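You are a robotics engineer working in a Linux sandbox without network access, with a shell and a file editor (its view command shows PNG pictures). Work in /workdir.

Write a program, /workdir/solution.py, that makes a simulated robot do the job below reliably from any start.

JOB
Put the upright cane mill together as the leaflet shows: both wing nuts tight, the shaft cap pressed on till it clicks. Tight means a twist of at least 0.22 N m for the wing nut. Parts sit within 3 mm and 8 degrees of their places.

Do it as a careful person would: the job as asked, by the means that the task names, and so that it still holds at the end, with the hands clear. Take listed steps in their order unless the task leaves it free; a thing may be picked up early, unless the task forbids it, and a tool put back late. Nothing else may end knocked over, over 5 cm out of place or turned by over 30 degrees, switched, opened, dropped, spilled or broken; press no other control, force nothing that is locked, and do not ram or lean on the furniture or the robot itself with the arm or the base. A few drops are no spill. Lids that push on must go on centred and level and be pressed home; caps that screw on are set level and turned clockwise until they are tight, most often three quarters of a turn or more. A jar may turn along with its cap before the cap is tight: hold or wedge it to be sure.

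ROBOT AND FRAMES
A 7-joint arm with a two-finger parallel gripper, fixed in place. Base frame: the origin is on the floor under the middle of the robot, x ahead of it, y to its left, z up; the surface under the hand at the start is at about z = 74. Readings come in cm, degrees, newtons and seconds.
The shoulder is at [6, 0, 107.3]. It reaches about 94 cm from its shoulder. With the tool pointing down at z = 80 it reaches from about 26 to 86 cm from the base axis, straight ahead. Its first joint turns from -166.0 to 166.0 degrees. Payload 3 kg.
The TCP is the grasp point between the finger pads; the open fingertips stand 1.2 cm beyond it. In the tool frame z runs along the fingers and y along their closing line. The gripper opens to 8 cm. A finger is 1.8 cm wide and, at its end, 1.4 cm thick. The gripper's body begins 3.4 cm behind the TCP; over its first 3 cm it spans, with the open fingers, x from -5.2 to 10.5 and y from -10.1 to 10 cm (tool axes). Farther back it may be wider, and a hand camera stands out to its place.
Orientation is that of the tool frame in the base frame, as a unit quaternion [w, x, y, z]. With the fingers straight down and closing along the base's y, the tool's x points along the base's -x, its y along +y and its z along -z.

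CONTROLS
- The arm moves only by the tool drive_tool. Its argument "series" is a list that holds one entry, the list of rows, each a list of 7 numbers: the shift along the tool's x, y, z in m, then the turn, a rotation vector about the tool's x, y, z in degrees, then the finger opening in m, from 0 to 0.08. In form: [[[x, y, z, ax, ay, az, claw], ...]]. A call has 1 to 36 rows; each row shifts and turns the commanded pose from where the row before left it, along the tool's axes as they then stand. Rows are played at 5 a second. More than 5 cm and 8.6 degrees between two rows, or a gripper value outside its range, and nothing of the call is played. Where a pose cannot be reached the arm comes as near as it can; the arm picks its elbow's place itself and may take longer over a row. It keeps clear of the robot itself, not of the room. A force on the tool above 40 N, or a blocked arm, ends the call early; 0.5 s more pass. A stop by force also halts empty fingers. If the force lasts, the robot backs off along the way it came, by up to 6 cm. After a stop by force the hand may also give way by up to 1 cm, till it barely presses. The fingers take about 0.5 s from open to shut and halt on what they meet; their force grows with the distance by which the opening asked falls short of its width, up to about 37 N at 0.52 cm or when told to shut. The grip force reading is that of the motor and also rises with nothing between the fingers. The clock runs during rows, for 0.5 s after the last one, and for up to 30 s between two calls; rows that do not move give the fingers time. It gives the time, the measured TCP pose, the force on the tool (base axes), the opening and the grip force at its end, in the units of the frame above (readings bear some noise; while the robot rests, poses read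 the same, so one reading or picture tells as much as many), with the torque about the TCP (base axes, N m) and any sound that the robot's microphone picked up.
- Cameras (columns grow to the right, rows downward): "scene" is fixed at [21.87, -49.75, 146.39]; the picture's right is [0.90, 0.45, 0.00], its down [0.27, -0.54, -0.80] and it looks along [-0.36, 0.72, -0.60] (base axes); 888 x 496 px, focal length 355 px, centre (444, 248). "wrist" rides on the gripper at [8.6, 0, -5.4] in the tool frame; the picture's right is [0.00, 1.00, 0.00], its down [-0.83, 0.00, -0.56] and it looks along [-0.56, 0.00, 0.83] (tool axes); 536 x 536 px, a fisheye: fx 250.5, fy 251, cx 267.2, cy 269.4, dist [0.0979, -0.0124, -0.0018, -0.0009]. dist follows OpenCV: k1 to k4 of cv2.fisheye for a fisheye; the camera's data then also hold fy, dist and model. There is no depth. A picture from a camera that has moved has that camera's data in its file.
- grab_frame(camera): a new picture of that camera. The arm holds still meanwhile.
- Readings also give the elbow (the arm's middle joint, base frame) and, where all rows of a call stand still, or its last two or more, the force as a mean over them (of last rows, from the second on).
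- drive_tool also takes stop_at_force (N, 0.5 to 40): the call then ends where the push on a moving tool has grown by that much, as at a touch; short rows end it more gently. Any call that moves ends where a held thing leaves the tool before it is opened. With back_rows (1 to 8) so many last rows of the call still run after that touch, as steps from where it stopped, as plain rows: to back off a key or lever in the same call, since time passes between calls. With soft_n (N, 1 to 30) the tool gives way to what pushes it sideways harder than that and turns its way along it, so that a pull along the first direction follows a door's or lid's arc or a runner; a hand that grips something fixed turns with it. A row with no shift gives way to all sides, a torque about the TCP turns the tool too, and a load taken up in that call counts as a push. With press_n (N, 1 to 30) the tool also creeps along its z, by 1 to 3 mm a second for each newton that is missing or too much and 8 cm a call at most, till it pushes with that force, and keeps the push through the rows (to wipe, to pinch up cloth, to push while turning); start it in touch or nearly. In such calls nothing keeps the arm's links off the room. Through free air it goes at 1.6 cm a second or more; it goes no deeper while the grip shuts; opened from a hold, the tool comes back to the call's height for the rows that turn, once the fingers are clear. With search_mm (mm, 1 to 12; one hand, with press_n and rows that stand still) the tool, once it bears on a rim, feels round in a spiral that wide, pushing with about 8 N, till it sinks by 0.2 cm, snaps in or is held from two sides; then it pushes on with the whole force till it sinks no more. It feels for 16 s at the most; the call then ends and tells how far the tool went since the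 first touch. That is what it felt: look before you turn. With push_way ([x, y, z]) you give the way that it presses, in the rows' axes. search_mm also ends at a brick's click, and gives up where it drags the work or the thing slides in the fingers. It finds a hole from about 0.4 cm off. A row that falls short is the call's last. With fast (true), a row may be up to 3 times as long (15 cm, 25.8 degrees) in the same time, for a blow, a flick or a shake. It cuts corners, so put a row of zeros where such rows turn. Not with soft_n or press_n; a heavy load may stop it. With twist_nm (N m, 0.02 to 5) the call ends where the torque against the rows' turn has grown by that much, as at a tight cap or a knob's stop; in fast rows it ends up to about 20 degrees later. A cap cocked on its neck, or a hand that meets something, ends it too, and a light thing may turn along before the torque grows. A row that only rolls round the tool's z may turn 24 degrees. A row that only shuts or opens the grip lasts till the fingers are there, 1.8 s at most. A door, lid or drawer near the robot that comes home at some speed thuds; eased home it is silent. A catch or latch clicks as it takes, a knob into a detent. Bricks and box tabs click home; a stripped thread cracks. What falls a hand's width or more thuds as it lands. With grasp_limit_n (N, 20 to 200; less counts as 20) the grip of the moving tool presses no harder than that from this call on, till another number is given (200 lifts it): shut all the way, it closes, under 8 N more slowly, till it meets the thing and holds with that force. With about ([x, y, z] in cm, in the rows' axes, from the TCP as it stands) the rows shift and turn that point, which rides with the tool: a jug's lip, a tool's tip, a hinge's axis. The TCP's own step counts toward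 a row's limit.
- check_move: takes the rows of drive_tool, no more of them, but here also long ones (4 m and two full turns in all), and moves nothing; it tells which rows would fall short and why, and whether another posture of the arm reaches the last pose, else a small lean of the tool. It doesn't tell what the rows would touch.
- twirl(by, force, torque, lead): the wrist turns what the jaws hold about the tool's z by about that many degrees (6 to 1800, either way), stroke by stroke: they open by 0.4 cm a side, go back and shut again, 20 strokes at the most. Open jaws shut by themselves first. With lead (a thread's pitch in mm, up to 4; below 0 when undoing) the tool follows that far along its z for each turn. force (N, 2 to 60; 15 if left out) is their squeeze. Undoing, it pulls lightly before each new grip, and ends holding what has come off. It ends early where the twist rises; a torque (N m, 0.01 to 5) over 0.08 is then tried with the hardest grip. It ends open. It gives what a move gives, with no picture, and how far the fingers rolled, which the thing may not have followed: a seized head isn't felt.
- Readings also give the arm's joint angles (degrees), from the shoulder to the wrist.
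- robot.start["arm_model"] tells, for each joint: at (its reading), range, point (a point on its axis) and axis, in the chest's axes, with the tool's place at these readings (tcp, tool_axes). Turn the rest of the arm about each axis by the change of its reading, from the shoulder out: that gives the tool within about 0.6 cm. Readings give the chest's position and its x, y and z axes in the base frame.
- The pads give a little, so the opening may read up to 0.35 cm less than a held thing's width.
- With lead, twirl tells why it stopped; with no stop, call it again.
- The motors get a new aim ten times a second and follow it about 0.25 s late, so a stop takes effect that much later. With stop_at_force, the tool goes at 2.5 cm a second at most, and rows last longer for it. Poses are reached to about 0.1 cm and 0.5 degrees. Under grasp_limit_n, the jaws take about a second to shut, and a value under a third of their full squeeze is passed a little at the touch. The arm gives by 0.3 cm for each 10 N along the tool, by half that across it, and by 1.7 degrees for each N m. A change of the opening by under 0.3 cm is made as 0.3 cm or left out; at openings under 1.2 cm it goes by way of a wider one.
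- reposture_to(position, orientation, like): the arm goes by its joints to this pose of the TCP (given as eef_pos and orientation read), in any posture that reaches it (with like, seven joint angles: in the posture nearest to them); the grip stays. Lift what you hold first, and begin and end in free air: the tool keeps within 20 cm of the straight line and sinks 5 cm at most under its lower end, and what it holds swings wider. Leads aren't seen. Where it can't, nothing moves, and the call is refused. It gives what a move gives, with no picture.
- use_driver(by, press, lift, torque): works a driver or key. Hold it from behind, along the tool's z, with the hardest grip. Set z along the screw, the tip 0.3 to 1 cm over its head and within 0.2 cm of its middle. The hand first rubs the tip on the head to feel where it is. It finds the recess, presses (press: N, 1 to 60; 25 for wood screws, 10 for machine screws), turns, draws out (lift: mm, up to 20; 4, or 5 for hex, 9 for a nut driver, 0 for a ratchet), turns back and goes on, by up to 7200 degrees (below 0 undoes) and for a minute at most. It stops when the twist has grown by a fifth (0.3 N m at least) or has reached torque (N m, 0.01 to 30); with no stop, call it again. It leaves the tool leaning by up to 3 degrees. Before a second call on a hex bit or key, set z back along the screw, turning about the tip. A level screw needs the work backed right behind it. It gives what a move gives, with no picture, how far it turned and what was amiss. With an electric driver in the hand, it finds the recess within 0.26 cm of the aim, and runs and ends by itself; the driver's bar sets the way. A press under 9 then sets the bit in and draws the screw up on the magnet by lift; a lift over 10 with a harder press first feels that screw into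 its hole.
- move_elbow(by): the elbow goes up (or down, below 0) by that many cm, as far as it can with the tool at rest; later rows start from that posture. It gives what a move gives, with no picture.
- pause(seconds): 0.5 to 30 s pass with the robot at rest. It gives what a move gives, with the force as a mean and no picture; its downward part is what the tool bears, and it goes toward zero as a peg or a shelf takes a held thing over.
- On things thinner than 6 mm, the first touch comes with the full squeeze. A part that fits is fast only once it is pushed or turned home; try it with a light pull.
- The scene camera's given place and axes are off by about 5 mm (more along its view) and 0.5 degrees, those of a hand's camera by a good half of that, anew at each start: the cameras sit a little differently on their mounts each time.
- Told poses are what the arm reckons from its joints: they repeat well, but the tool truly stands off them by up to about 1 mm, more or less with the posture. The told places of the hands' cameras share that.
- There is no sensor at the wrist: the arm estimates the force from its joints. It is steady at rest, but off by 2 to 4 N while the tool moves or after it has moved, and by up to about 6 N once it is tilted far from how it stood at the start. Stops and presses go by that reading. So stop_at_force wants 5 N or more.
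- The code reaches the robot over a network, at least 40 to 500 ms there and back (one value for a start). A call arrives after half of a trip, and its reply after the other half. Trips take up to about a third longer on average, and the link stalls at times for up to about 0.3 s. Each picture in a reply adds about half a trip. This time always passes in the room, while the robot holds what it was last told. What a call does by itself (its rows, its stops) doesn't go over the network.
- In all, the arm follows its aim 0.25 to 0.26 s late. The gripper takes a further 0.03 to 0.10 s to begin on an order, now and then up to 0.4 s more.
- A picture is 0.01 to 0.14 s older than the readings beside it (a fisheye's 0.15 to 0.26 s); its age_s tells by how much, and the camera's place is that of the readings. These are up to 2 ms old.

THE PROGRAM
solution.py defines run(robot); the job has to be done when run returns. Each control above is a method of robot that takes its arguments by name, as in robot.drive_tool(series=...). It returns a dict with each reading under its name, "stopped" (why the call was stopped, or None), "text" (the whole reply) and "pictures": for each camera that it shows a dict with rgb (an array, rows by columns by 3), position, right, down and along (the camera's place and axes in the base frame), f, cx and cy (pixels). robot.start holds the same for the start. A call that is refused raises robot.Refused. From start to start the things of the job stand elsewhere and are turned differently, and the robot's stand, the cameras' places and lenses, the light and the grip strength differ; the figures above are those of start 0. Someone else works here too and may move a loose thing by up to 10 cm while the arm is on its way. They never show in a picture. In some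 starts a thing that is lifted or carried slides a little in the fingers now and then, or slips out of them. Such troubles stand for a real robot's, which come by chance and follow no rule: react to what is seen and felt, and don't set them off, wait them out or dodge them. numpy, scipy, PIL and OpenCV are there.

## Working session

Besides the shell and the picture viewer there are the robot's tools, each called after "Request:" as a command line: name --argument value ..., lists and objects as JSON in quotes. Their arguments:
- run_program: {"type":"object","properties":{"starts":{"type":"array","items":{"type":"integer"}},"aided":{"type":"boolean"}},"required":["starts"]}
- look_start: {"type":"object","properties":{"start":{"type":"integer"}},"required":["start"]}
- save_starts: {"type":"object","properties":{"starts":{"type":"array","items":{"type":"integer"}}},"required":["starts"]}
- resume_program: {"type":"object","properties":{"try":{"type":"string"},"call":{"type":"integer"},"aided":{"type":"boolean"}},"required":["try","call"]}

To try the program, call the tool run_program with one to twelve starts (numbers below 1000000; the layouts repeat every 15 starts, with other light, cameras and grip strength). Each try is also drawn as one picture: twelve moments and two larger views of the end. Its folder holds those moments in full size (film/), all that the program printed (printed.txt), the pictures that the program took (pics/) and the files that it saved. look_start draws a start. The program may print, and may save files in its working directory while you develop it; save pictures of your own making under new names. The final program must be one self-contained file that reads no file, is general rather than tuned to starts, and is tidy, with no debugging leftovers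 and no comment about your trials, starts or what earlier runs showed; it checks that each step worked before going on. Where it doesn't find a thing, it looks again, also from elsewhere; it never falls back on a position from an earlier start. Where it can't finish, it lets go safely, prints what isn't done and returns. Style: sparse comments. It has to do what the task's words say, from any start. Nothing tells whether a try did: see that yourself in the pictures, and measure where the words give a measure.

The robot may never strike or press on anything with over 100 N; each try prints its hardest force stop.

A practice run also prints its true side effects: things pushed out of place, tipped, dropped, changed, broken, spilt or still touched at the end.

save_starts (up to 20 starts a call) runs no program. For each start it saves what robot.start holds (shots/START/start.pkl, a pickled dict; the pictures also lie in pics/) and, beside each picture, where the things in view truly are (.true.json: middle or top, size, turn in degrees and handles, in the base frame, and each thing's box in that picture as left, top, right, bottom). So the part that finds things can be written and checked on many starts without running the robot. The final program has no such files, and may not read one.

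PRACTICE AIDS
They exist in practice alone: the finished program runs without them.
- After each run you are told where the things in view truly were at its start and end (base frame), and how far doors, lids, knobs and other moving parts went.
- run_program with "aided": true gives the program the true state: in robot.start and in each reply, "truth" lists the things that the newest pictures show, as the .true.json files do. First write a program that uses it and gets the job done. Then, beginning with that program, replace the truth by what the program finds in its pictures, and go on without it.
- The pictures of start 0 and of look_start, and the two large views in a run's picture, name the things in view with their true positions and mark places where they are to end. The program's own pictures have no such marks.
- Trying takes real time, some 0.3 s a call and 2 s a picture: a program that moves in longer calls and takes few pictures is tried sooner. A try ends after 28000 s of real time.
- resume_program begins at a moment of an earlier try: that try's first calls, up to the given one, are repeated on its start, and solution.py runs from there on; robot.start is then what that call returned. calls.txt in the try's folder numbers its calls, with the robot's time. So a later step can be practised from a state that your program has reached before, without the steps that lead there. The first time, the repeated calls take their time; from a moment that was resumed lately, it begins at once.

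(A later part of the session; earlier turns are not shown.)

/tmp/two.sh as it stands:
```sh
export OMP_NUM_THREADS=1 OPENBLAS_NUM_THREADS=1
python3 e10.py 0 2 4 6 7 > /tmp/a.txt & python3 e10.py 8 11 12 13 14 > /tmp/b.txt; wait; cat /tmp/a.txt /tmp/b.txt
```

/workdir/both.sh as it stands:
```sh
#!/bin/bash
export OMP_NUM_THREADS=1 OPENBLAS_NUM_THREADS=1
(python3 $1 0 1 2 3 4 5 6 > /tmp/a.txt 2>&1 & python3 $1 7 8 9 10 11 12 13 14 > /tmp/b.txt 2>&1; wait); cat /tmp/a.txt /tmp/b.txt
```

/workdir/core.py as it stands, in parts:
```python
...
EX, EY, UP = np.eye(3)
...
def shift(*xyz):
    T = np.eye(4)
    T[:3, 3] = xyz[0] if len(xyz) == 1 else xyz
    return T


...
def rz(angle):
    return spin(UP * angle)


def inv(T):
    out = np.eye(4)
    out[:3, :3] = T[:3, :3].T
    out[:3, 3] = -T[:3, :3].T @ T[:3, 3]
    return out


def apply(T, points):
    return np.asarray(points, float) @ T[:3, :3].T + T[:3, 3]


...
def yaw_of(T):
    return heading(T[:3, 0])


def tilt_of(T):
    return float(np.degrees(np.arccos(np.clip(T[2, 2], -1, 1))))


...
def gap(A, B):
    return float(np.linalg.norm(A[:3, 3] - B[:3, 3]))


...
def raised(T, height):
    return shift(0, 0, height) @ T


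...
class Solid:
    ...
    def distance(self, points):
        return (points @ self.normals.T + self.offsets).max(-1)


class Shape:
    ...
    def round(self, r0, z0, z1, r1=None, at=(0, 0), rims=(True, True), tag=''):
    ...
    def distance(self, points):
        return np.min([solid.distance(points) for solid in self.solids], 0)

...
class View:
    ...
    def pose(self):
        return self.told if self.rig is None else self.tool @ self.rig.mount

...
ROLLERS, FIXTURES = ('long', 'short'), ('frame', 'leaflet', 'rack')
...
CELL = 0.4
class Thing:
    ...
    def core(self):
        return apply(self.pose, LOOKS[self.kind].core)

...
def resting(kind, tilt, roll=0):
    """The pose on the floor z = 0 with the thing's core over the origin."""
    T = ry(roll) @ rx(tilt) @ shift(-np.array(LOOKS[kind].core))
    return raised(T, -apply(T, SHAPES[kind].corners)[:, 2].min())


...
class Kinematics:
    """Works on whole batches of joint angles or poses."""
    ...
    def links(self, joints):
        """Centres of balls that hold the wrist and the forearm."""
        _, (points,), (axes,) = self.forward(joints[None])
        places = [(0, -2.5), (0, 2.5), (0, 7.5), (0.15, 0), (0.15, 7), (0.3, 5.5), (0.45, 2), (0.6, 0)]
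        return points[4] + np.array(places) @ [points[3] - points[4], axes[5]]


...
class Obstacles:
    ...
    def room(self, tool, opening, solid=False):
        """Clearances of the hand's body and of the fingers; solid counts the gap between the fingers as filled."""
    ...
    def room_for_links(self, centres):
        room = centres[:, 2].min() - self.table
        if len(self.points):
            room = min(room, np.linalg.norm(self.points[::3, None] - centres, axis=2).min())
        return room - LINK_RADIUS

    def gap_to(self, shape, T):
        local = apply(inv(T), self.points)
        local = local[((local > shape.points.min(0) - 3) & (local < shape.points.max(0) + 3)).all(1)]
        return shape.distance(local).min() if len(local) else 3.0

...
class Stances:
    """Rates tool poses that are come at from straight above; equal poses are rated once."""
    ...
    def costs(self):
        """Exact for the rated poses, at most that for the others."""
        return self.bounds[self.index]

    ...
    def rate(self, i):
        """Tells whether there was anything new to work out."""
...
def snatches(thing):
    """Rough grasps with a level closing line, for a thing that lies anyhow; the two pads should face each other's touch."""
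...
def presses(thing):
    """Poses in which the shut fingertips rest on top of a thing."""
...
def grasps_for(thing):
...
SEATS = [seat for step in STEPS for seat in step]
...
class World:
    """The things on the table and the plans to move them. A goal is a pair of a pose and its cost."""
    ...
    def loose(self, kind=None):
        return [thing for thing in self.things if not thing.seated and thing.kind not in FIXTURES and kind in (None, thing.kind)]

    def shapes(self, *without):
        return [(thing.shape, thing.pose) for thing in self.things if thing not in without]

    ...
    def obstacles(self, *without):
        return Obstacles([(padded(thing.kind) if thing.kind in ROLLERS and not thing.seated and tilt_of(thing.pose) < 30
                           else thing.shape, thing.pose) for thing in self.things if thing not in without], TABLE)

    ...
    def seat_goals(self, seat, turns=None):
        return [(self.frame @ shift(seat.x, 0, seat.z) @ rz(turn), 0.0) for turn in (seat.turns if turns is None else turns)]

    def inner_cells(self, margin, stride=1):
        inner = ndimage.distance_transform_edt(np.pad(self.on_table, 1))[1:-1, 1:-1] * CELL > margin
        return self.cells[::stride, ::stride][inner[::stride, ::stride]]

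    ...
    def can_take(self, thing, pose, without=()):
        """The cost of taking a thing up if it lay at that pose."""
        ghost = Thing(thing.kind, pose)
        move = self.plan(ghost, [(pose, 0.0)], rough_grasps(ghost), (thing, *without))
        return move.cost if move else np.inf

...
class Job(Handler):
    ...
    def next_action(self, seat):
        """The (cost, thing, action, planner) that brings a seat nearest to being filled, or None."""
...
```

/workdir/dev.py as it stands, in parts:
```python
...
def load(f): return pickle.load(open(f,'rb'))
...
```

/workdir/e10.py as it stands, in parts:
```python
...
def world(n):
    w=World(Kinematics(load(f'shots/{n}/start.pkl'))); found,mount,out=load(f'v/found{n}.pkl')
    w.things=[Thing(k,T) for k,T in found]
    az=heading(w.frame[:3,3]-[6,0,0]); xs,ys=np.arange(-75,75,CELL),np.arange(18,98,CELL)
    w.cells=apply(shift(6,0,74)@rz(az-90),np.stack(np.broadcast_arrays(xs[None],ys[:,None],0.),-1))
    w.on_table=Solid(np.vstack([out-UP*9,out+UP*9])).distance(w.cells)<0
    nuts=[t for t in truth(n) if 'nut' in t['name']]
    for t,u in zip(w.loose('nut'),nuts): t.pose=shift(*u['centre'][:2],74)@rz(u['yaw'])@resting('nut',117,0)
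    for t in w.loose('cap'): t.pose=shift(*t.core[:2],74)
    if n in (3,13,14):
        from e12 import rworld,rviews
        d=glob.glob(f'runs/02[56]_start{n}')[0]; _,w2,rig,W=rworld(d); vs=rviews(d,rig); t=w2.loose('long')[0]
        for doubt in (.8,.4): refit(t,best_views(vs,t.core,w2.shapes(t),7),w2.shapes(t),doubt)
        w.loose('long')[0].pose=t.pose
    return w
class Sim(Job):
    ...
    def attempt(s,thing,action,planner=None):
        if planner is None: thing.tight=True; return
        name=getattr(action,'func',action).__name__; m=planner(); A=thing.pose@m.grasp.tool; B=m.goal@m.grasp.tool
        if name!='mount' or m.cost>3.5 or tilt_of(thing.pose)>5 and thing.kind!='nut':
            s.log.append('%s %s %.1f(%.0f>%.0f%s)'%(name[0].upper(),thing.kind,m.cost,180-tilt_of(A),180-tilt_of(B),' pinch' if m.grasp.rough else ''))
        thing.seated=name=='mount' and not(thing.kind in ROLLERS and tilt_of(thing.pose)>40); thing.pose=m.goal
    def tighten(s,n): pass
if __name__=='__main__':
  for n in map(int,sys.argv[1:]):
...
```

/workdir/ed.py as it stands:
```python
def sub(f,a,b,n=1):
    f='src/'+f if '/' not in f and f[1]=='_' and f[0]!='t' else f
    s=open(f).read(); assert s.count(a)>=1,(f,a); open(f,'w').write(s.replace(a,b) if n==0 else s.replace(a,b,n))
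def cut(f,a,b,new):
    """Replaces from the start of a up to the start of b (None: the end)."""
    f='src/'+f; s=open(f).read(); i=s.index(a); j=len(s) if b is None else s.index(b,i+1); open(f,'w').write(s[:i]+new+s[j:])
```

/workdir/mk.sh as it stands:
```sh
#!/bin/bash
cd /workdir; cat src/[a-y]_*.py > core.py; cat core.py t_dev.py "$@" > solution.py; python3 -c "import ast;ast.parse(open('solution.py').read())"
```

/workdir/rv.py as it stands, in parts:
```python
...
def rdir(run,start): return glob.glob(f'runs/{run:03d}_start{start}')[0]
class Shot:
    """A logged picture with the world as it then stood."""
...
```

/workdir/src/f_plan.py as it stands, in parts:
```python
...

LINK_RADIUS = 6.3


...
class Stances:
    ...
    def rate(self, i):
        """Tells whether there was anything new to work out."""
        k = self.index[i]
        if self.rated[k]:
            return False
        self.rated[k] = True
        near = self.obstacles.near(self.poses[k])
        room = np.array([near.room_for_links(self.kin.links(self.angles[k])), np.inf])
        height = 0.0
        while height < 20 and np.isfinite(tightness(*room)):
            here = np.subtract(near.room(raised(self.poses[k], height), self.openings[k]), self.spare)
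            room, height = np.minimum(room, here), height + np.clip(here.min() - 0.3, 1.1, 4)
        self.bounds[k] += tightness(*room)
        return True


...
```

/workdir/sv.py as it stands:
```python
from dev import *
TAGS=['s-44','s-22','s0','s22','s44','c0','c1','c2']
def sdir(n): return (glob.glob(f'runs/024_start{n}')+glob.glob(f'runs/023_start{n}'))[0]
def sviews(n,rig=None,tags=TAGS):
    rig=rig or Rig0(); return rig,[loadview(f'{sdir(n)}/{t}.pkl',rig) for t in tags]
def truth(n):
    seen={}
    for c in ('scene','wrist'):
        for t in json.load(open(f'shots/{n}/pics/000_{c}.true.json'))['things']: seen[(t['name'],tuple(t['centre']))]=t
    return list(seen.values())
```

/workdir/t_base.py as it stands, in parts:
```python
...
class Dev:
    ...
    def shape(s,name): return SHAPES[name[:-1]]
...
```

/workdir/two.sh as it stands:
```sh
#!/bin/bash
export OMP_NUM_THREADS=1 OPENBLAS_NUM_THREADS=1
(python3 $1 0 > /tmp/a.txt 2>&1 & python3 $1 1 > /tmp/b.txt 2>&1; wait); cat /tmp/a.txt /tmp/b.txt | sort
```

```bash
cd /workdir && cat > e32.py <<'E'
# offline: can a fallen part be planned back to its seat?
from e10 import *
import functools
base=functools.lru_cache(None)(lambda n: pickle.dumps((lambda w:([(t.kind,t.pose) for t in w.things],w.cells,w.on_table))(world(n))))
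RESTS={'bush':[(0,0),(180,0),(70,0),(70,0)],'gear':[(0,0),(180,0)],'cap':[(0,0),(180,0),(90,0)],'long':[(90,0)],'short':[(90,0)],'plate':[(0,0),(180,0)],
       'nut':[(117,0),(0,0),(97.6,13.1)],'crank':[(0,9.9),(90,0),(-90,0)]}
def case(i):
    rng=np.random.default_rng(i); n=int(rng.integers(15)); things,cells,on=pickle.loads(base(n))
    w=World(Kinematics(load(f'shots/{n}/start.pkl'))); w.things=[Thing(k,T) for k,T in things]; w.cells,w.on_table=cells,on
    k=int(rng.integers(len(SEATS))); seat=SEATS[k]
    near=lambda kind: min(w.loose(kind),key=lambda t:gap(t.pose,w.frame))
    for s in SEATS[:k]:
        t=near(s.kind); t.pose=w.seat_goals(s)[0][0]; t.seated=t.tight=True
    thing=near(seat.kind); a,b=thing.core,w.seat_goals(seat)[0][0][:3,3]
    inner=cKDTree(w.inner_cells(0.5)[:,:2]); ob=w.obstacles(thing); rest=RESTS[seat.kind][rng.integers(len(RESTS[seat.kind]))]
    for _ in range(300):
        p=a+(b-a)*min(1,rng.uniform(0,1.6))+rng.normal(0,8,3); T=shift(*p[:2],74)@rz(rng.uniform(0,360))@resting(seat.kind,*rest)
        if inner.query(p[:2])[0]<CELL and ob.near(T).gap_to(thing.shape,T)>0.05 and all(s.distance(apply(inv(X),apply(T,thing.shape.points))).min()>0 for s,X in w.shapes(thing) if gap(X,T)<40): break
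    if seat.kind in ROLLERS:
        way=np.cross(T[:3,2],UP)*rng.choice([-.25,.25])
        for _ in range(int(rng.uniform(0,80))):
            U=shift(way)@T
            if ob.near(U).gap_to(thing.shape,U)<0.05 or inner.query(apply(U,(0,0,5))[:2])[0]>CELL: break
            T=U
    thing.pose=T
    last=max(j for j,s in enumerate(SEATS) if s.kind==seat.kind and (j<3)==(k<3)) 
    for t in w.loose(seat.kind):
        if t is not thing: t.failures=[]; t.kind_=t.kind
    return n,w,thing,seat
def solve(w,thing,seat):
    s=Sim(w); loose=w.loose
    for _ in range(8):
        w.loose=lambda kind=None: [thing] if kind==seat.kind else loose(kind)
        o=s.next_action(seat)
        if o is None: return s.log+['FAIL']
        s.attempt(*o[1:])
        if thing.seated: return s.log
    return s.log+['FAIL loop']
if __name__=='__main__':
    ids=map(int,sys.argv[2:]) if len(sys.argv)>2 else range(int(sys.argv[1]),160,2)
    for i in ids:
        n,w,thing,seat=case(i); t0=time.time(); at=apply(inv(w.frame),thing.core)[:2].round(); tilt=tilt_of(thing.pose); r=np.linalg.norm((thing.core-w.kin.shoulder)[:2])
        log=solve(w,thing,seat)
        print('%3d L%d %s#%d %s r%.0f tilt %.0f t%.0f'%(i,n,seat.kind,SEATS.index(seat),at,r,tilt,time.time()-t0),' | '.join(log),flush=True)
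E
time timeout 570 ./two.sh e32.py > /tmp/o.txt; wc -l /tmp/a.txt /tmp/b.txt; cat /tmp/a.txt /tmp/b.txt | grep -c FAIL;  cat /tmp/a.txt /tmp/b.txt | grep 'FAIL\|Error' | cut -c1-150
```

```text
  16 /tmp/a.txt
  36 /tmp/b.txt
  52 total
10
  6 L6 plate#9 [ 10. -13.] r44 tilt 180 t13 D plate 7.8(0>0) | D plate 7.3(0>0) | D plate 7.3(0>0) | D plate 7.2(0>0) | D plate 7.2(0>0) | D plate 7.2
 10 L11 cap#16 [3. 0.] r58 tilt 0 t19 FAIL
 16 L8 plate#9 [  5. -17.] r40 tilt 180 t13 D plate 7.4(15>15) | D plate 7.4(15>15) | D plate 7.4(15>15) | D plate 7.4(15>15) | D plate 7.4(15>15) | D
 20 L13 short#4 [-17.  19.] r83 tilt 90 t96 F short 3.0(30>30) | FAIL
 28 L9 nut#14 [-3. 21.] r90 tilt 117 t8 FAIL
  7 L14 bush#10 [-2. -8.] r51 tilt 70 t30 F nut 3.8(20>20) | FAIL
 45 L13 plate#9 [ -4. -10.] r51 tilt 180 t13 D plate 10.3(0>0) | D plate 6.7(0>0) | D plate 6.7(0>0) | D plate 6.7(0>0) | D plate 6.7(0>0) | D plate 6
 59 L11 plate#9 [  3. -16.] r42 tilt 180 t13 D plate 7.4(0>0) | D plate 7.2(0>0) | D plate 7.2(0>0) | D plate 7.2(0>0) | D plate 7.2(0>0) | D plate 7.
 63 L6 plate#9 [ -7. -26.] r37 tilt 180 t4 F crank 1.9(20>20) | FAIL
 69 L0 plate#9 [ 4. -7.] r56 tilt 180 t13 D plate 9.3(0>0) | D plate 7.1(0>0) | D plate 7.1(0>0) | D plate 7.2(0>0) | D plate 7.2(0>0) | D plate 7.2(0
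real	9m30.006s
user	0m0.003s
sys	0m0.003s
```

```bash
cd /workdir && sed -i "s/'plate':\[(0,0),(180,0)\]/'plate':[(0,0)]/" e32.py && cat /tmp/a.txt /tmp/b.txt | grep -v 'plate#' | cut -c1-150; cat > e33.py <<'E'
from e10 import *
from rv import Shot,rdir
np.set_printoptions(precision=2,suppress=True,linewidth=200)
w=Shot(rdir(32,80),122).world; t=min(w.loose('bush'),key=lambda t:np.linalg.norm(t.core[:2]-[34.9,73.7]))
print(t.core,apply(inv(w.frame),t.core),np.linalg.norm((t.core-w.kin.shoulder)[:2]),tilt_of(t.pose),[(x.kind,apply(inv(w.frame),x.pose[:3,3]).round(1),round(yaw_of(inv(w.frame)@x.pose))) for x in w.things if x.kind in('leaflet','rack','crank')], apply(inv(w.frame),w.kin.shoulder))
print('take',w.can_take(t,t.pose))
for f in (w.dragger,w.rescuer):
    t0=time.time(); m=f(t)(); print(f.__name__,m and (m.cost,(m.goal-t.pose)[:3,3]),time.time()-t0)
ob=w.obstacles(t)
for name,G in (('press',presses(t)),('grasp',grasps_for(t)),('snatch',snatches(t))):
    st=Stances(w.kin,ob,[t.pose@g.tool for g in G],[g.opening for g in G]); n0=np.isfinite(st.costs).sum()
    for i in range(len(G)): st.rate(i)
    print(name,len(G),n0,np.isfinite(st.costs).sum(),st.costs.min())
E
python3 e33.py
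```

```text
  0 L12 bush#10 [30. 13.] r72 tilt 70 t10 F bush 2.9(0>55 pinch) | M bush 3.1(25>40)
  2 L12 short#4 [  3. -11.] r49 tilt 90 t65 M short 7.7(0>90)
  4 L10 cap#16 [21. -5.] r56 tilt 90 t8 F cap 2.8(30>45 pinch) | M cap 0.7(6>10)
  8 L10 short#5 [-5. 11.] r69 tilt 90 t58 F short 3.5(30>30) | M short 1.2(36>54)
 10 L11 cap#16 [3. 0.] r58 tilt 0 t19 FAIL
 12 L9 short#4 [-12. -16.] r59 tilt 90 t66 M short 6.5(30>60)
 14 L2 nut#14 [  7. -15.] r49 tilt 0 t0 
 18 L13 gear#6 [-21.  12.] r79 tilt 0 t4 F gear 4.1(0>0)
 20 L13 short#4 [-17.  19.] r83 tilt 90 t96 F short 3.0(30>30) | FAIL
 22 L11 gear#6 [ 1. 13.] r71 tilt 180 t24 F gear 4.4(20>65 pinch) | F gear 2.0(55>32 pinch) | M gear 2.6(37>40)
 24 L5 short#5 [-2. 18.] r80 tilt 90 t63 F short 4.8(0>0 pinch) | M short 3.0(42>48)
 26 L12 gear#8 [43. 13.] r75 tilt 180 t27 F gear 1.3(30>60 pinch) | F gear 1.5(55>27 pinch) | M gear 0.1(8>0)
 28 L9 nut#14 [-3. 21.] r90 tilt 117 t8 FAIL
 30 L1 short#4 [-4. 16.] r75 tilt 90 t91 F short 5.2(0>0 pinch) | F short 3.1(30>30) | M short 1.3(36>54)
  1 L7 gear#8 [32. 11.] r65 tilt 180 t37 F gear 1.5(30>60 pinch) | F gear 5.0(20>55 pinch) | M gear 1.0(25>20)
  3 L12 bush#1 [-4. 17.] r78 tilt 0 t2 
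  5 L10 nut#13 [38. 12.] r78 tilt 117 t5 F nut 2.0(0>0)
  7 L14 bush#10 [-2. -8.] r51 tilt 70 t30 F nut 3.8(20>20) | FAIL
  9 L6 nut#14 [-13.  11.] r73 tilt 97 t7 F nut 5.5(15>15 pinch)
 11 L2 bush#2 [30.  9.] r73 tilt 70 t6 F bush 2.3(20>50 pinch)
 13 L13 nut#14 [ 39. -25.] r36 tilt 97 t1 
 15 L13 bush#11 [ 6. -9.] r49 tilt 70 t6 F bush 3.7(20>50 pinch)
 17 L11 nut#14 [ -2. -16.] r43 tilt 117 t0 
 19 L8 gear#7 [ 4. -7.] r50 tilt 0 t13 D gear 18.1(30>30)
 21 L4 nut#13 [21.  9.] r68 tilt 0 t0 
 23 L0 bush#11 [ 29. -15.] r50 tilt 180 t50 F bush 2.7(30>45 pinch) | F bush 1.3(0>15 pinch) | F bush 3.7(30>45 pinch) | M bush 0.9(15>0)
 25 L7 bush#2 [-10.  18.] r73 tilt 70 t13 D bush 4.4(0>0) | F bush 3.7(30>40 pinch)
 27 L0 bush#11 [  4. -19.] r44 tilt 0 t3 
 29 L14 bush#0 [-13. -12.] r50 tilt 70 t32 F crank 2.2(20>20) | D bush 7.0(0>0) | F bush 5.4(30>40 pinch)
 31 L8 crank#15 [  1. -13.] r45 tilt 90 t2 F crank 4.6(45>45 pinch)
 33 L13 gear#7 [-3. 16.] r75 tilt 0 t1 
 35 L1 short#5 [-3. 14.] r72 tilt 90 t50 F short 4.4(18>18) | M short 1.2(36>54)
 37 L2 bush#11 [30. 10.] r74 tilt 70 t6 F bush 2.8(0>55 pinch) | M bush 0.9(15>0)
 39 L14 gear#8 [12. 15.] r73 tilt 0 t1 
 41 L9 cap#16 [ 11. -11.] r55 tilt 90 t8 F cap 4.3(45>30 pinch) | M cap 0.9(8>10)
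 43 L7 bush#11 [59.  7.] r73 tilt 180 t38 F bush 2.8(30>45 pinch) | F bush 4.1(55>35 pinch) | M bush 1.2(15>0)
 47 L1 bush#12 [ 13. -23.] r35 tilt 70 t5 F bush 1.1(30>40 pinch)
 49 L0 gear#6 [23.  2.] r66 tilt 180 t35 F gear 2.1(30>60 pinch) | D gear 3.0(0>0) | F gear 3.7(55>27 pinch) | M gear 3.4(41>40)
 51 L5 cap#16 [20.  3.] r61 tilt 90 t22 F cap 2.9(50>50 pinch) | F cap 2.9(30>45 pinch) | M cap 0.5(15>0)
 53 L11 bush#0 [ 4. -8.] r50 tilt 70 t33 D bush 10.8(0>0) | F bush 6.1(25>25 pinch) | F bush 0.7(30>40 pinch)
 55 L14 nut#14 [37.  2.] r67 tilt 97 t0 
 57 L0 bush#11 [2. 8.] r72 tilt 70 t47 D bush 10.4(15>15) | D bush 9.1(15>15) | D bush 9.1(15>15) | F bush 4.6(25>25 pinch) | F bush 2.6(0>55 pinch) |
 61 L6 gear#6 [5. 9.] r67 tilt 180 t25 F gear 3.4(30>55 pinch) | F gear 5.0(30>50 pinch) | M gear 2.8(49>40)
 65 L2 bush#0 [ -4. -11.] r55 tilt 70 t9 F bush 4.7(0>55 pinch) | M bush 0.9(15>0)
 67 L11 gear#7 [17. -1.] r57 tilt 180 t27 F gear 1.3(30>60 pinch) | F gear 4.1(20>55 pinch) | M gear 0.7(5>10)
 71 L14 short#4 [ -4. -16.] r44 tilt 90 t4 M short 3.3(42>48)
[34.93 73.66 75.34] [-8.44 14.79  1.35] 79.14292986757879 0.0 [('rack', array([-29.9,  -6.9,   0. ]), 0), ('leaflet', array([ 2.1, 21.4,  0. ]), -2), ('crank', array([-37.9, -13. ,   2.6]), 0)] [ 23.28 -57.72  33.33]
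take inf
dragger None 6.188684701919556
rescuer None 4.604260683059692
press 168 116 0 inf
grasp 216 119 0 inf
snatch 1800 1020 0 inf
```

```bash
cd /workdir && cat > e34.py <<'E'
from e10 import *
from rv import Shot,rdir
np.set_printoptions(precision=2,suppress=True,linewidth=200)
w=Shot(rdir(32,80),122).world; t=min(w.loose('bush'),key=lambda t:np.linalg.norm(t.core[:2]-[34.9,73.7]))
ob=w.obstacles(t); G=[g for g in grasps_for(t)]
P=np.array([t.pose@g.tool for g in G]); q,c=w.kin.solve(P); out=[]
for g,T,qq,cc in zip(G,P,q,c):
    near=ob.near(T); r=np.min([near.room(raised(T,h),g.opening) for h in (0,2,4,6,9,12)],0)
    L=inv(w.frame)@T
    out.append((min(r[0],near.room_for_links(w.kin.links(qq))),cc,round(yaw_of(L)),L[:3,2],r,near.room_for_links(w.kin.links(qq))))
for o in sorted(out,key=lambda o:-o[0])[:10]: print(o)
print([(x.kind,apply(inv(w.frame),x.core).round(1)) for x in w.loose()])
E
python3 e34.py
```

```text
(np.float64(-0.48706626892089844), np.float64(0.0051605292859753715), 6, array([-0.64, -0.07, -0.77]), array([-0.49,  2.28]), np.float64(-0.4014549145215831))
(np.float64(-0.48706626892089844), np.float64(0.005117464961508789), -174, array([-0.64, -0.07, -0.77]), array([-0.49,  2.28]), np.float64(-0.40986893025635585))
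(np.float64(-0.5384436845779419), np.float64(1.0887631249446965), 21, array([-0.47, -0.18, -0.87]), array([-0.54,  2.42]), np.float64(-0.16710372877147694))
(np.float64(-0.5384436845779419), np.float64(1.0536702919762821), -159, array([-0.47, -0.18, -0.87]), array([-0.54,  2.42]), np.float64(-0.14536100561089604))
(np.float64(-0.734605881176086), np.float64(0.3053167638096893), 21, array([ 0.16,  0.06, -0.98]), array([0.03, 2.49]), np.float64(-0.734605881176086))
(np.float64(-0.7406431874011528), np.float64(0.3707445745277158), -159, array([ 0.16,  0.06, -0.98]), array([0.32, 2.49]), np.float64(-0.7406431874011528))
(np.float64(-0.8841232043008018), np.float64(inf), -174, array([ 0.17,  0.02, -0.98]), array([0.76, 2.2 ]), np.float64(-0.8841232043008018))
(np.float64(-1.031328669298201), np.float64(inf), 6, array([ 0.17,  0.02, -0.98]), array([0.76, 2.2 ]), np.float64(-1.031328669298201))
(np.float64(-1.175035447193494), np.float64(1.5565749907078286), -159, array([ 0.32,  0.12, -0.94]), array([0.07, 2.76]), np.float64(-1.175035447193494))
(np.float64(-1.1885950071276294), np.float64(1.2601315856559223), 21, array([ 0.32,  0.12, -0.94]), array([-0.43,  2.76]), np.float64(-1.1885950071276294))
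[('crank', array([-31.4, -13. ,   5.5])), ('cap', array([19.1, -3. ,  1. ])), ('nut', array([ 28.3, -21.3,   0.7])), ('nut', array([33.1, -0.8,  0.7])), ('bush', array([-8.4, 14.8,  1.4]))]
```

```bash
cd /workdir && python3 - <<'E'
from ed import *
sub('f_plan.py','''        room = np.array([near.room_for_links(self.kin.links(self.angles[k])), np.inf])
        height = 0.0
''','''        links = near.room_for_links(self.kin.links(self.angles[k]))
        if -1.2 < links < 0.3:
            self.bounds[k], links = self.bounds[k] + 18 - 8 * links, 0.3
        room, height = np.array([links, np.inf]), 0.0
''')
sub('f_plan.py','LINK_RADIUS = 6.3\n','LINK_RADIUS = 6.3  # with about 1.5 to spare\n')
E
./mk.sh; python3 e33.py; (time timeout 500 ./both.sh e10.py) 2>&1 | cut -c1-260
```

```text
[34.93 73.66 75.34] [-8.44 14.79  1.35] 79.14292986757879 0.0 [('rack', array([-29.9,  -6.9,   0. ]), 0), ('leaflet', array([ 2.1, 21.4,  0. ]), -2), ('crank', array([-37.9, -13. ,   2.6]), 0)] [ 23.28 -57.72  33.33]
take 52.83178014747388
dragger (np.float64(41.060070853399715), array([ 3.54, -3.54,  0.  ])) 12.376800537109375
rescuer None 4.908015012741089
press 168 116 58 22.880218419179965
grasp 216 119 1 26.21589007373694
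snatch 1800 1020 0 inf

real	8m20.003s
user	0m0.005s
sys	0m0.000s
```

```bash
cd /workdir && pkill -f e10.py; cat /tmp/a.txt /tmp/b.txt | cut -c1-300; ps aux | grep python | head
```

```text
0 t63 D nut 2.6(0>0) | F nut 4.6(0>0 pinch)
1 t89 F long 4.4(12>12) | M long 1.6(36>54) | M nut 3.5(30>87)
2 t125 F gear 1.6(0>0) | F nut 5.0(0>0) | F short 2.8(20>20) | F long 9.3(0>0) | M long 4.4(12>78) | M gear 3.6(40>40)
3 t55 M long 0.2(14>0) | F nut 2.4(0>0)
4 t51 F nut 6.4(0>0 pinch)
5 t56 F nut 2.6(20>20)
6 t53 F nut 3.6(0>0 pinch)
7 t151 D bush 9.2(0>0) | F nut 3.6(15>15 pinch) | F short 4.0(6>6) | M short 1.2(36>54) | M bush 3.7(40>40)
8 t78 F short 1.4(0>0) | F nut 4.3(15>15 pinch) | M plate 3.9(20>20) | F nut 2.5(0>0)
9 t55 M gear 3.7(40>40) | F nut 2.3(0>0)
10 t120 F short 4.2(6>6) | M short 1.7(36>54)
11 t52 F nut 3.7(30>30 pinch)
agent     3328  0.0  0.0   4320  2632 ?        S    00:24   0:00 grep python
```

```bash
cd /workdir && OMP_NUM_THREADS=1 python3 -c "
import cProfile,pstats
from e10 import *
s=Sim(world(2)); pr=cProfile.Profile(); pr.runcall(s.assemble); pstats.Stats(pr).sort_stats('cumtime').print_stats(22)" | cut -c1-130 | grep -v '^$' | head -30
```

```text
         41438774 function calls (41132336 primitive calls) in 131.126 seconds
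   Ordered by: cumulative time
   List reduced from 318 to 22 due to restriction <22>
   ncalls  tottime  percall  cumtime  percall filename:lineno(function)
        1    0.001    0.001  131.130  131.130 /workdir/core.py:2489(assemble)
      130    0.431    0.003  130.066    1.001 /workdir/core.py:1657(plan)
      117    0.008    0.000  121.055    1.035 /workdir/core.py:1693(to_seat)
       22    0.001    0.000  116.177    5.281 /workdir/core.py:2478(work_on)
       20    0.002    0.000   98.097    4.905 /workdir/core.py:2420(next_action)
      127    0.183    0.001   68.455    0.539 /workdir/core.py:1325(cheapest)
17039/17028    0.019    0.000   68.112    0.004 {built-in method builtins.any}
    45927    0.063    0.000   67.836    0.001 /workdir/core.py:1330(<genexpr>)
    29707    0.619    0.000   67.773    0.002 /workdir/core.py:1307(rate)
        4    0.000    0.000   64.975   16.244 /workdir/core.py:2409(ways_round)
       58    0.001    0.000   63.172    1.089 /workdir/core.py:1700(onward_cost)
        5    0.000    0.000   62.800   12.560 /workdir/core.py:2395(ways_to_free)
        5    0.001    0.000   57.311   11.462 /workdir/core.py:1704(fetcher)
   122392   14.256    0.000   49.542    0.000 /workdir/core.py:1257(room)
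      257    0.012    0.000   41.789    0.163 /workdir/core.py:1291(__init__)
      257    0.076    0.000   41.362    0.161 /workdir/core.py:1102(solve)
     1075    8.805    0.008   40.890    0.038 /workdir/core.py:1068(inverse)
  2832040   31.822    0.000   31.822    0.000 {method 'reduce' of 'numpy.ufunc' objects}
    65291   18.333    0.000   24.568    0.000 /workdir/core.py:1055(forward)
482304/175881    0.447    0.000   20.223    0.000 {built-in method builtins.min}
    16098    6.967    0.000   19.336    0.001 /workdir/core.py:1267(room_for_links)
       24    0.001    0.000   19.164    0.799 /workdir/e10.py:20(attempt)
```

```bash
cd /workdir && ./mk.sh && df -h . | tail -1 && du -sh runs
```

```text
/dev/vda        252G  7.1G   75G   9% /
5.7G	runs
```

Request:
run_program --starts '[88,89,90,91,92,93,94,95]'

```text
start 88: the program ran to its end; ended at 1116 s after 598 calls; force stops 0; side effects: none; picture: runs/033_start88/film.png
truly, at the start (base frame, cm): bronze bush middle [52.1, -16.2, 75.1], turned -73.0 degrees; bronze bush middle [51.2, -23.6, 75.1], turned -102.0 degrees; bronze bush middle [45.9, -14.5, 75.1], turned 96.0 degrees; bronze bush middle [40.7, -11.4, 75.1], turned 24.0 degrees; bronze bush middle [67.9, -18.8, 75.1], turned -134.0 degrees; bronze bush middle [60.0, -19.1, 75.1], turned 136.0 degrees; short roller middle [69.2, 60.3, 80.5], turned -112.0 degrees; black gear middle [80.2, -19.2, 75.1], turned 131.0 degrees; long drive roller middle [78.1, 15.2, 79.5], turned -112.0 degrees; black gear middle [69.6, -11.9, 75.1], turned -178.0 degrees; short roller middle [69.8, 51.2, 80.5], turned 69.0 degrees; black gear middle [52.0, -1.5, 75.1], turned 47.0 degrees; green bridge plate middle [44.3, 19.3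, 74.7], turned -115.0 degrees; red crank middle [47.2, 47.2, 81.4], turned -86.0 degrees; wing nut middle [62.0, -3.5, 74.7], turned -88.0 degrees; wing nut middle [40.8, -24.5, 74.7], turned 82.0 degrees
truly, at the end (base frame, cm): bronze bush middle [62.0, 13.9, 89.9], turned -45.0 degrees; bronze bush middle [62.0, 24.2, 89.9], turned 67.0 degrees; bronze bush middle [62.0, 19.1, 89.9], turned -46.0 degrees; short roller middle [62.0, 13.8, 84.9], turned -86.0 degrees; black gear middle [62.0, 24.2, 87.5], turned 154.0 degrees; long drive roller middle [62.0, 19.1, 87.0], turned 91.0 degrees; black gear middle [62.0, 13.8, 87.5], turned 154.0 degrees; short roller middle [62.0, 24.2, 84.9], turned -26.0 degrees; black gear middle [62.0, 19.0, 87.5], turned 91.0 degrees; green bridge plate middle [61.9, 19.0, 89.5], turned 90.0 degrees; red crank middle [62.1, 11.5, 95.6], turned -89.0 degrees; wing nut middle [62.0, 30.5, 91.4], turned 29.0 degrees; wing nut middle [62.0, 7.5, 91.4], turned -175.0 degrees; black shaft cap middle [62.0, 19.1, 95.5], turned 58.0 degrees; leaflet middle [91.3, 22.2, 87.3], turned -100.0 degrees; roller block middle [53.2, 47.1, 76.8], turned -86.0 degrees
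ok | seated 17 troubles 1 pics 108 cpu 197 MB 356

start 89: the program ran to its end; ended at 1484 s after 689 calls; force stops 0; side effects: none; picture: runs/033_start89/film.png
truly, at the start (base frame, cm): bronze bush middle [57.8, 6.8, 75.1], turned 27.0 degrees; bronze bush middle [48.3, 13.2, 75.1], turned -58.0 degrees; bronze bush middle [58.1, 39.8, 75.1], turned -31.0 degrees; bronze bush middle [60.9, 13.3, 75.1], turned 11.0 degrees; bronze bush middle [37.4, 22.2, 75.1], turned -97.0 degrees; bronze bush middle [76.8, 25.4, 75.1], turned 170.0 degrees; short roller middle [28.1, 41.5, 80.5], turned -17.0 degrees; black gear middle [61.2, 46.7, 75.1], turned -146.0 degrees; long drive roller middle [29.1, 56.7, 82.8], turned 169.0 degrees; black gear middle [59.8, 25.5, 75.1], turned 62.0 degrees; short roller middle [27.6, 81.9, 80.5], turned 123.0 degrees; black gear middle [85.5, 28.6, 75.1], turned -173.0 degrees; green bridge plate middle [9.8, 48.4, 74.7], turned 134.0 degrees; red crank middle [10.2, 59.1, 81.4], turned -45.0 degrees; wing nut middle [49.2, 58.8, 74.7], turned -178.0 degrees; wing nut middle [70.3, 19.9, 74.7], turned 67.0 degrees
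truly, at the end (base frame, cm): bronze bush middle [44.6, 43.0, 89.9], turned 19.0 degrees; bronze bush middle [40.9, 46.6, 89.9], turned -112.0 degrees; bronze bush middle [37.3, 50.3, 89.9], turned 143.0 degrees; short roller middle [37.3, 50.3, 84.9], turned -41.0 degrees; black gear middle [40.9, 46.6, 87.5], turned -45.0 degrees; long drive roller middle [40.9, 46.6, 87.0], turned 76.0 degrees; black gear middle [37.4, 50.3, 87.5], turned 20.0 degrees; short roller middle [44.6, 43.1, 84.9], turned -100.0 degrees; black gear middle [44.6, 43.0, 87.5], turned 20.0 degrees; green bridge plate middle [40.9, 46.6, 89.5], turned 135.0 degrees; red crank middle [46.3, 41.4, 95.6], turned -44.0 degrees; wing nut middle [49.2, 38.5, 91.4], turned -151.0 degrees; black shaft cap middle [40.9, 46.6, 95.5], turned -151.0 degrees; leaflet middle [65.7, 67.5, 87.3], turned -41.0 degrees; roller block middle [14.8, 63.0, 76.8], turned -45.0 degrees
ok | seated 17 troubles 2 pics 133 cpu 278 MB 353

start 90: the program ran to its end; ended at 1292 s after 671 calls; force stops 0; side effects: none; picture: runs/033_start90/film.png
truly, at the start (base frame, cm): bronze bush middle [50.0, 19.4, 75.1], turned 155.0 degrees; bronze bush middle [54.4, 37.8, 75.1], turned -163.0 degrees; bronze bush middle [47.4, 36.8, 75.1], turned 148.0 degrees; bronze bush middle [63.4, 36.5, 75.1], turned -157.0 degrees; bronze bush middle [39.3, 23.9, 75.1], turned 60.0 degrees; bronze bush middle [61.7, 48.5, 75.1], turned -165.0 degrees; short roller middle [8.0, 56.7, 80.5], turned -68.0 degrees; black gear middle [79.6, 32.8, 75.1], turned 66.0 degrees; long drive roller middle [6.5, 85.0, 82.6], turned -46.0 degrees; black gear middle [53.7, 26.0, 75.1], turned -114.0 degrees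; short roller middle [31.1, 82.5, 80.5], turned -112.0 degrees; black gear middle [69.0, 23.0, 75.1], turned 20.0 degrees; green bridge plate middle [35.0, 37.8, 74.7], turned -46.0 degrees; red crank middle [10.2, 66.2, 81.4], turned -45.0 degrees; wing nut middle [46.5, 64.8, 74.7], turned -139.0 degrees; wing nut middle [58.9, 18.0, 74.7], turned -138.0 degrees
truly, at the end (base frame, cm): bronze bush middle [44.6, 50.1, 89.9], turned -57.0 degrees; bronze bush middle [37.4, 57.3, 89.9], turned -27.0 degrees; bronze bush middle [41.0, 53.8, 89.9], turned -30.0 degrees; short roller middle [37.5, 57.4, 84.9], turned 79.0 degrees; black gear middle [44.6, 50.0, 87.5], turned -161.0 degrees; long drive roller middle [41.0, 53.8, 87.0], turned 75.0 degrees; black gear middle [41.0, 53.7, 87.5], turned -46.0 degrees; short roller middle [44.6, 50.1, 84.9], turned -41.0 degrees; black gear middle [37.4, 57.4, 87.5], turned -160.0 degrees; green bridge plate middle [41.0, 53.7, 89.5], turned -45.0 degrees; red crank middle [46.3, 48.4, 95.6], turned -45.0 degrees; wing nut middle [49.2, 45.6, 91.4], turned 26.0 degrees; wing nut middle [32.9, 61.9, 91.4], turned 40.0 degrees; black shaft cap middle [41.0, 53.8, 95.5], turned -128.0 degrees; leaflet middle [63.6, 74.3, 87.3], turned -42.0 degrees; roller block middle [14.9, 70.0, 76.8], turned -45.0 degrees
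ok | seated 17 troubles 3 pics 124 cpu 188 MB 355

start 91: the program ran to its end; ended at 1255 s after 619 calls; force stops 0; side effects: none; picture: runs/033_start91/film.png
truly, at the start (base frame, cm): bronze bush middle [53.1, 11.3, 75.1], turned -94.0 degrees; bronze bush middle [65.9, 19.0, 75.1], turned -31.0 degrees; bronze bush middle [76.7, 27.5, 75.1], turned 42.0 degrees; bronze bush middle [65.6, 29.5, 75.1], turned 146.0 degrees; bronze bush middle [61.2, 1.8, 75.1], turned -109.0 degrees; bronze bush middle [47.4, 56.5, 75.1], turned -4.0 degrees; short roller middle [38.9, 61.9, 80.5], turned 64.0 degrees; black gear middle [56.6, 34.8, 75.1], turned 62.0 degrees; long drive roller middle [38.2, 77.7, 76.4], turned -39.0 degrees; black gear middle [72.5, 7.1, 75.1], turned 77.0 degrees; short roller middle [10.8, 48.8, 80.5], turned -90.0 degrees; black gear middle [64.1, 40.0, 75.1], turned -38.0 degrees; green bridge plate middle [33.3, 31.3, 74.7], turned 127.0 degrees; red crank middle [13.6, 62.1, 81.4], turned -39.0 degrees; wing nut middle [52.9, 25.6, 74.7], turned 69.0 degrees; wing nut middle [60.3, 25.0, 74.7], turned -62.0 degrees
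truly, at the end (base frame, cm): bronze bush middle [44.7, 43.1, 89.9], turned -168.0 degrees; bronze bush middle [37.5, 50.2, 89.9], turned -169.0 degrees; bronze bush middle [41.1, 46.6, 89.9], turned -63.0 degrees; short roller middle [37.5, 50.2, 84.9], turned 140.0 degrees; black gear middle [41.0, 46.6, 87.5], turned 135.0 degrees; long drive roller middle [41.0, 46.6, 87.0], turned 15.0 degrees; black gear middle [44.7, 43.0, 87.5], turned 19.0 degrees; short roller middle [44.7, 43.1, 84.9], turned -100.0 degrees; black gear middle [37.5, 50.2, 87.5], turned -160.0 degrees; green bridge plate middle [41.0, 46.6, 89.5], turned -45.0 degrees; red crank middle [46.4, 41.2, 95.6], turned -45.0 degrees; wing nut middle [49.2, 38.5, 91.4], turned -146.0 degrees; wing nut middle [32.9, 54.8, 91.4], turned -3.0 degrees; black shaft cap middle [41.1, 46.6, 95.5], turned 42.0 degrees; leaflet middle [68.7, 62.8, 87.3], turned -38.0 degrees; roller block middle [17.8, 66.4, 76.8], turned -39.0 degrees
ok | seated 17 troubles 3 pics 117 cpu 233 MB 356

start 92: the program ran to its end; ended at 1256 s after 606 calls; force stops 0; side effects: none; picture: runs/033_start92/film.png
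truly, at the start (base frame, cm): bronze bush middle [52.2, -52.3, 75.1], turned -150.0 degrees; bronze bush middle [55.0, -24.3, 75.1], turned 143.0 degrees; bronze bush middle [38.9, -74.4, 75.1], turned 35.0 degrees; bronze bush middle [34.7, -49.0, 75.1], turned 22.0 degrees; bronze bush middle [15.1, -55.7, 75.1], turned -94.0 degrees; bronze bush middle [23.2, -52.4, 75.1], turned 0.0 degrees; short roller middle [86.2, -27.0, 80.5], turned 59.0 degrees; black gear middle [40.5, -42.3, 75.1], turned 115.0 degrees; long drive roller middle [80.0, -32.8, 76.4], turned 16.0 degrees; black gear middle [69.0, -40.6, 75.1], turned -59.0 degrees; short roller middle [63.8, -0.5, 80.5], turned -127.0 degrees; black gear middle [35.8, -61.9, 75.1], turned 144.0 degrees; green bridge plate middle [40.3, -27.2, 74.7], turned -130.0 degrees; red crank middle [74.7, -2.6, 81.4], turned -136.0 degrees; wing nut middle [53.6, -59.1, 74.7], turned -137.0 degrees; wing nut middle [50.5, -70.1, 74.7], turned -138.0 degrees
truly, at the end (base frame, cm): bronze bush middle [57.1, -37.5, 89.9], turned 106.0 degrees; bronze bush middle [64.4, -30.3, 89.9], turned -150.0 degrees; bronze bush middle [60.8, -33.9, 89.9], turned -60.0 degrees; short roller middle [64.4, -30.3, 84.9], turned -131.0 degrees; black gear middle [60.9, -33.9, 87.5], turned -134.0 degrees; long drive roller middle [60.9, -33.9, 87.0], turned -74.0 degrees; black gear middle [57.1, -37.5, 87.5], turned 110.0 degrees; short roller middle [57.2, -37.5, 84.9], turned 50.0 degrees; black gear middle [64.3, -30.3, 87.5], turned -71.0 degrees; green bridge plate middle [60.8, -33.9, 89.5], turned 45.0 degrees; red crank middle [55.6, -39.3, 95.6], turned -134.0 degrees; wing nut middle [52.7, -42.1, 91.4], turned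 111.0 degrees; wing nut middle [68.9, -25.8, 91.4], turned -69.0 degrees; black shaft cap middle [60.9, -33.9, 95.5], turned 99.0 degrees; leaflet middle [77.1, -58.8, 87.3], turned -140.0 degrees; roller block middle [78.5, -7.3, 76.8], turned -136.0 degrees
ok | seated 17 troubles 0 pics 102 cpu 187 MB 356

start 93: the program ran to its end; ended at 971 s after 381 calls; force stops 0; side effects: none; picture: runs/033_start93/film.png
truly, at the start (base frame, cm): bronze bush middle [43.8, 18.6, 75.1], turned 163.0 degrees; bronze bush middle [50.8, 9.7, 75.1], turned -57.0 degrees; bronze bush middle [50.0, 0.8, 75.1], turned 18.0 degrees; bronze bush middle [48.6, 44.2, 75.1], turned -47.0 degrees; bronze bush middle [67.1, 17.5, 75.1], turned 12.0 degrees; bronze bush middle [59.1, 12.1, 75.1], turned 156.0 degrees; short roller middle [47.9, 54.2, 80.5], turned 1.0 degrees; black gear middle [71.1, -1.3, 75.1], turned 125.0 degrees; long drive roller middle [27.5, 47.7, 82.7], turned -168.0 degrees; black gear middle [66.0, 33.1, 75.1], turned -2.0 degrees; short roller middle [33.3, 59.0, 80.5], turned 162.0 degrees; black gear middle [75.0, 12.2, 75.1], turned 133.0 degrees; green bridge plate middle [26.2, 27.4, 74.7], turned -48.0 degrees; red crank middle [10.2, 52.0, 81.4], turned -45.0 degrees; wing nut middle [76.6, 29.6, 74.7], turned 117.0 degrees; wing nut middle [62.0, 1.0, 74.7], turned 69.0 degrees
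truly, at the end (base frame, cm): bronze bush middle [50.8, 9.7, 75.1], turned -57.0 degrees; bronze bush middle [50.0, 0.8, 75.1], turned 18.0 degrees; bronze bush middle [59.1, 12.1, 75.1], turned 156.0 degrees; short roller middle [44.6, 36.0, 84.9], turned 20.0 degrees; black gear middle [41.0, 39.5, 87.5], turned 135.0 degrees; long drive roller middle [41.0, 39.5, 87.0], turned -165.0 degrees; black gear middle [51.5, 68.2, 75.1], turned -62.0 degrees; short roller middle [37.4, 43.1, 84.9], turned -161.0 degrees; black gear middle [37.4, 43.1, 87.5], turned -161.0 degrees; green bridge plate middle [26.2, 27.4, 74.7], turned -48.0 degrees; red crank middle [8.2, 53.5, 81.4], turned -42.0 degrees; wing nut middle [76.6, 29.6, 74.7], turned 117.0 degrees; wing nut middle [62.0, 1.0, 74.7], turned 69.0 degrees; roller block middle [12.5, 57.6, 76.8], turned -42.0 degrees; leaflet middle [71.1, 55.9, 87.3], turned -45.0 degrees
Trouble('no gear can be reached') | seated 8 troubles 10 pics 110 cpu 424 MB 353

start 94: the program ran to its end; ended at 1290 s after 689 calls; force stops 0; side effects: none; picture: runs/033_start94/film.png
truly, at the start (base frame, cm): bronze bush middle [65.2, 3.0, 75.1], turned -153.0 degrees; bronze bush middle [54.2, 18.1, 75.1], turned 114.0 degrees; bronze bush middle [56.6, 28.2, 75.1], turned 100.0 degrees; bronze bush middle [41.4, 26.4, 75.1], turned -58.0 degrees; bronze bush middle [69.5, 10.0, 75.1], turned -84.0 degrees; bronze bush middle [61.0, 9.7, 75.1], turned 24.0 degrees; short roller middle [15.3, 83.7, 80.5], turned -156.0 degrees; black gear middle [43.0, 15.1, 75.1], turned 128.0 degrees; long drive roller middle [58.9, 48.4, 82.6], turned 111.0 degrees; black gear middle [79.0, 16.2, 75.1], turned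 -113.0 degrees; short roller middle [32.9, 80.5, 80.5], turned 114.0 degrees; black gear middle [64.5, 20.5, 75.1], turned -7.0 degrees; green bridge plate middle [26.0, 31.9, 74.7], turned -40.0 degrees; red crank middle [6.1, 55.6, 81.4], turned -40.0 degrees; wing nut middle [75.4, 23.2, 74.7], turned -2.0 degrees; wing nut middle [33.6, 38.4, 74.7], turned 108.0 degrees
truly, at the end (base frame, cm): bronze bush middle [41.1, 46.7, 89.9], turned -92.0 degrees; bronze bush middle [44.6, 43.0, 89.9], turned -121.0 degrees; bronze bush middle [37.4, 50.3, 89.9], turned 77.0 degrees; short roller middle [37.4, 50.3, 84.9], turned 139.0 degrees; black gear middle [37.3, 50.3, 87.5], turned -161.0 degrees; long drive roller middle [41.1, 46.7, 87.0], turned 135.0 degrees; black gear middle [44.6, 43.0, 87.5], turned -160.0 degrees; short roller middle [44.7, 43.0, 84.9], turned -161.0 degrees; black gear middle [41.1, 46.6, 87.5], turned -45.0 degrees; green bridge plate middle [41.0, 46.7, 89.5], turned -45.0 degrees; red crank middle [46.5, 41.4, 95.6], turned -45.0 degrees; wing nut middle [49.2, 38.5, 91.4], turned -146.0 degrees; wing nut middle [32.9, 54.8, 91.4], turned 3.0 degrees; black shaft cap middle [41.1, 46.7, 95.5], turned -112.0 degrees; leaflet middle [67.1, 66.1, 87.3], turned -45.0 degrees; roller block middle [10.3, 59.8, 76.8], turned -40.0 degrees
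ok | seated 17 troubles 4 pics 128 cpu 162 MB 354

start 95: the program ran to its end; ended at 1175 s after 615 calls; force stops 0; side effects: none; picture: runs/033_start95/film.png
truly, at the start (base frame, cm): bronze bush middle [49.1, 44.5, 75.1], turned -68.0 degrees; bronze bush middle [59.8, 44.5, 75.1], turned 72.0 degrees; bronze bush middle [64.8, 26.9, 75.1], turned -158.0 degrees; bronze bush middle [45.1, 23.0, 75.1], turned 177.0 degrees; bronze bush middle [55.2, 36.1, 75.1], turned -40.0 degrees; bronze bush middle [43.2, 30.8, 75.1], turned -54.0 degrees; short roller middle [17.3, 58.0, 80.5], turned -133.0 degrees; black gear middle [67.3, 49.0, 75.1], turned 42.0 degrees; long drive roller middle [-8.8, 65.6, 82.6], turned 138.0 degrees; black gear middle [52.7, 17.4, 75.1], turned -153.0 degrees; short roller middle [20.7, 80.1, 80.5], turned 103.0 degrees; black gear middle [48.6, 56.6, 75.1], turned 170.0 degrees; green bridge plate middle [18.1, 43.4, 74.7], turned -41.0 degrees; red crank middle [-0.4, 69.7, 81.4], turned -45.0 degrees; wing nut middle [35.5, 31.9, 74.7], turned -36.0 degrees; wing nut middle [35.3, 22.2, 74.7], turned 126.0 degrees
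truly, at the end (base frame, cm): bronze bush middle [26.9, 60.9, 89.9], turned 177.0 degrees; bronze bush middle [34.1, 53.7, 89.9], turned 69.0 degrees; bronze bush middle [30.5, 57.3, 89.9], turned 63.0 degrees; short roller middle [26.9, 60.9, 84.9], turned -161.0 degrees; black gear middle [34.1, 53.7, 87.5], turned 19.0 degrees; long drive roller middle [30.5, 57.3, 87.0], turned 135.0 degrees; black gear middle [30.5, 57.3, 87.5], turned -45.0 degrees; short roller middle [34.1, 53.6, 84.9], turned -161.0 degrees; black gear middle [26.9, 60.9, 87.5], turned -161.0 degrees; green bridge plate middle [30.5, 57.3, 89.5], turned -45.0 degrees; red crank middle [35.9, 52.0, 95.6], turned -45.0 degrees; wing nut middle [22.3, 65.4, 91.4], turned 24.0 degrees; wing nut middle [38.5, 49.1, 91.4], turned -128.0 degrees; black shaft cap middle [30.6, 57.3, 95.5], turned -152.0 degrees; leaflet middle [53.8, 77.3, 87.3], turned -47.0 degrees; roller block middle [4.3, 73.5, 76.8], turned -45.0 degrees
ok | seated 17 troubles 3 pics 116 cpu 140 MB 354
```

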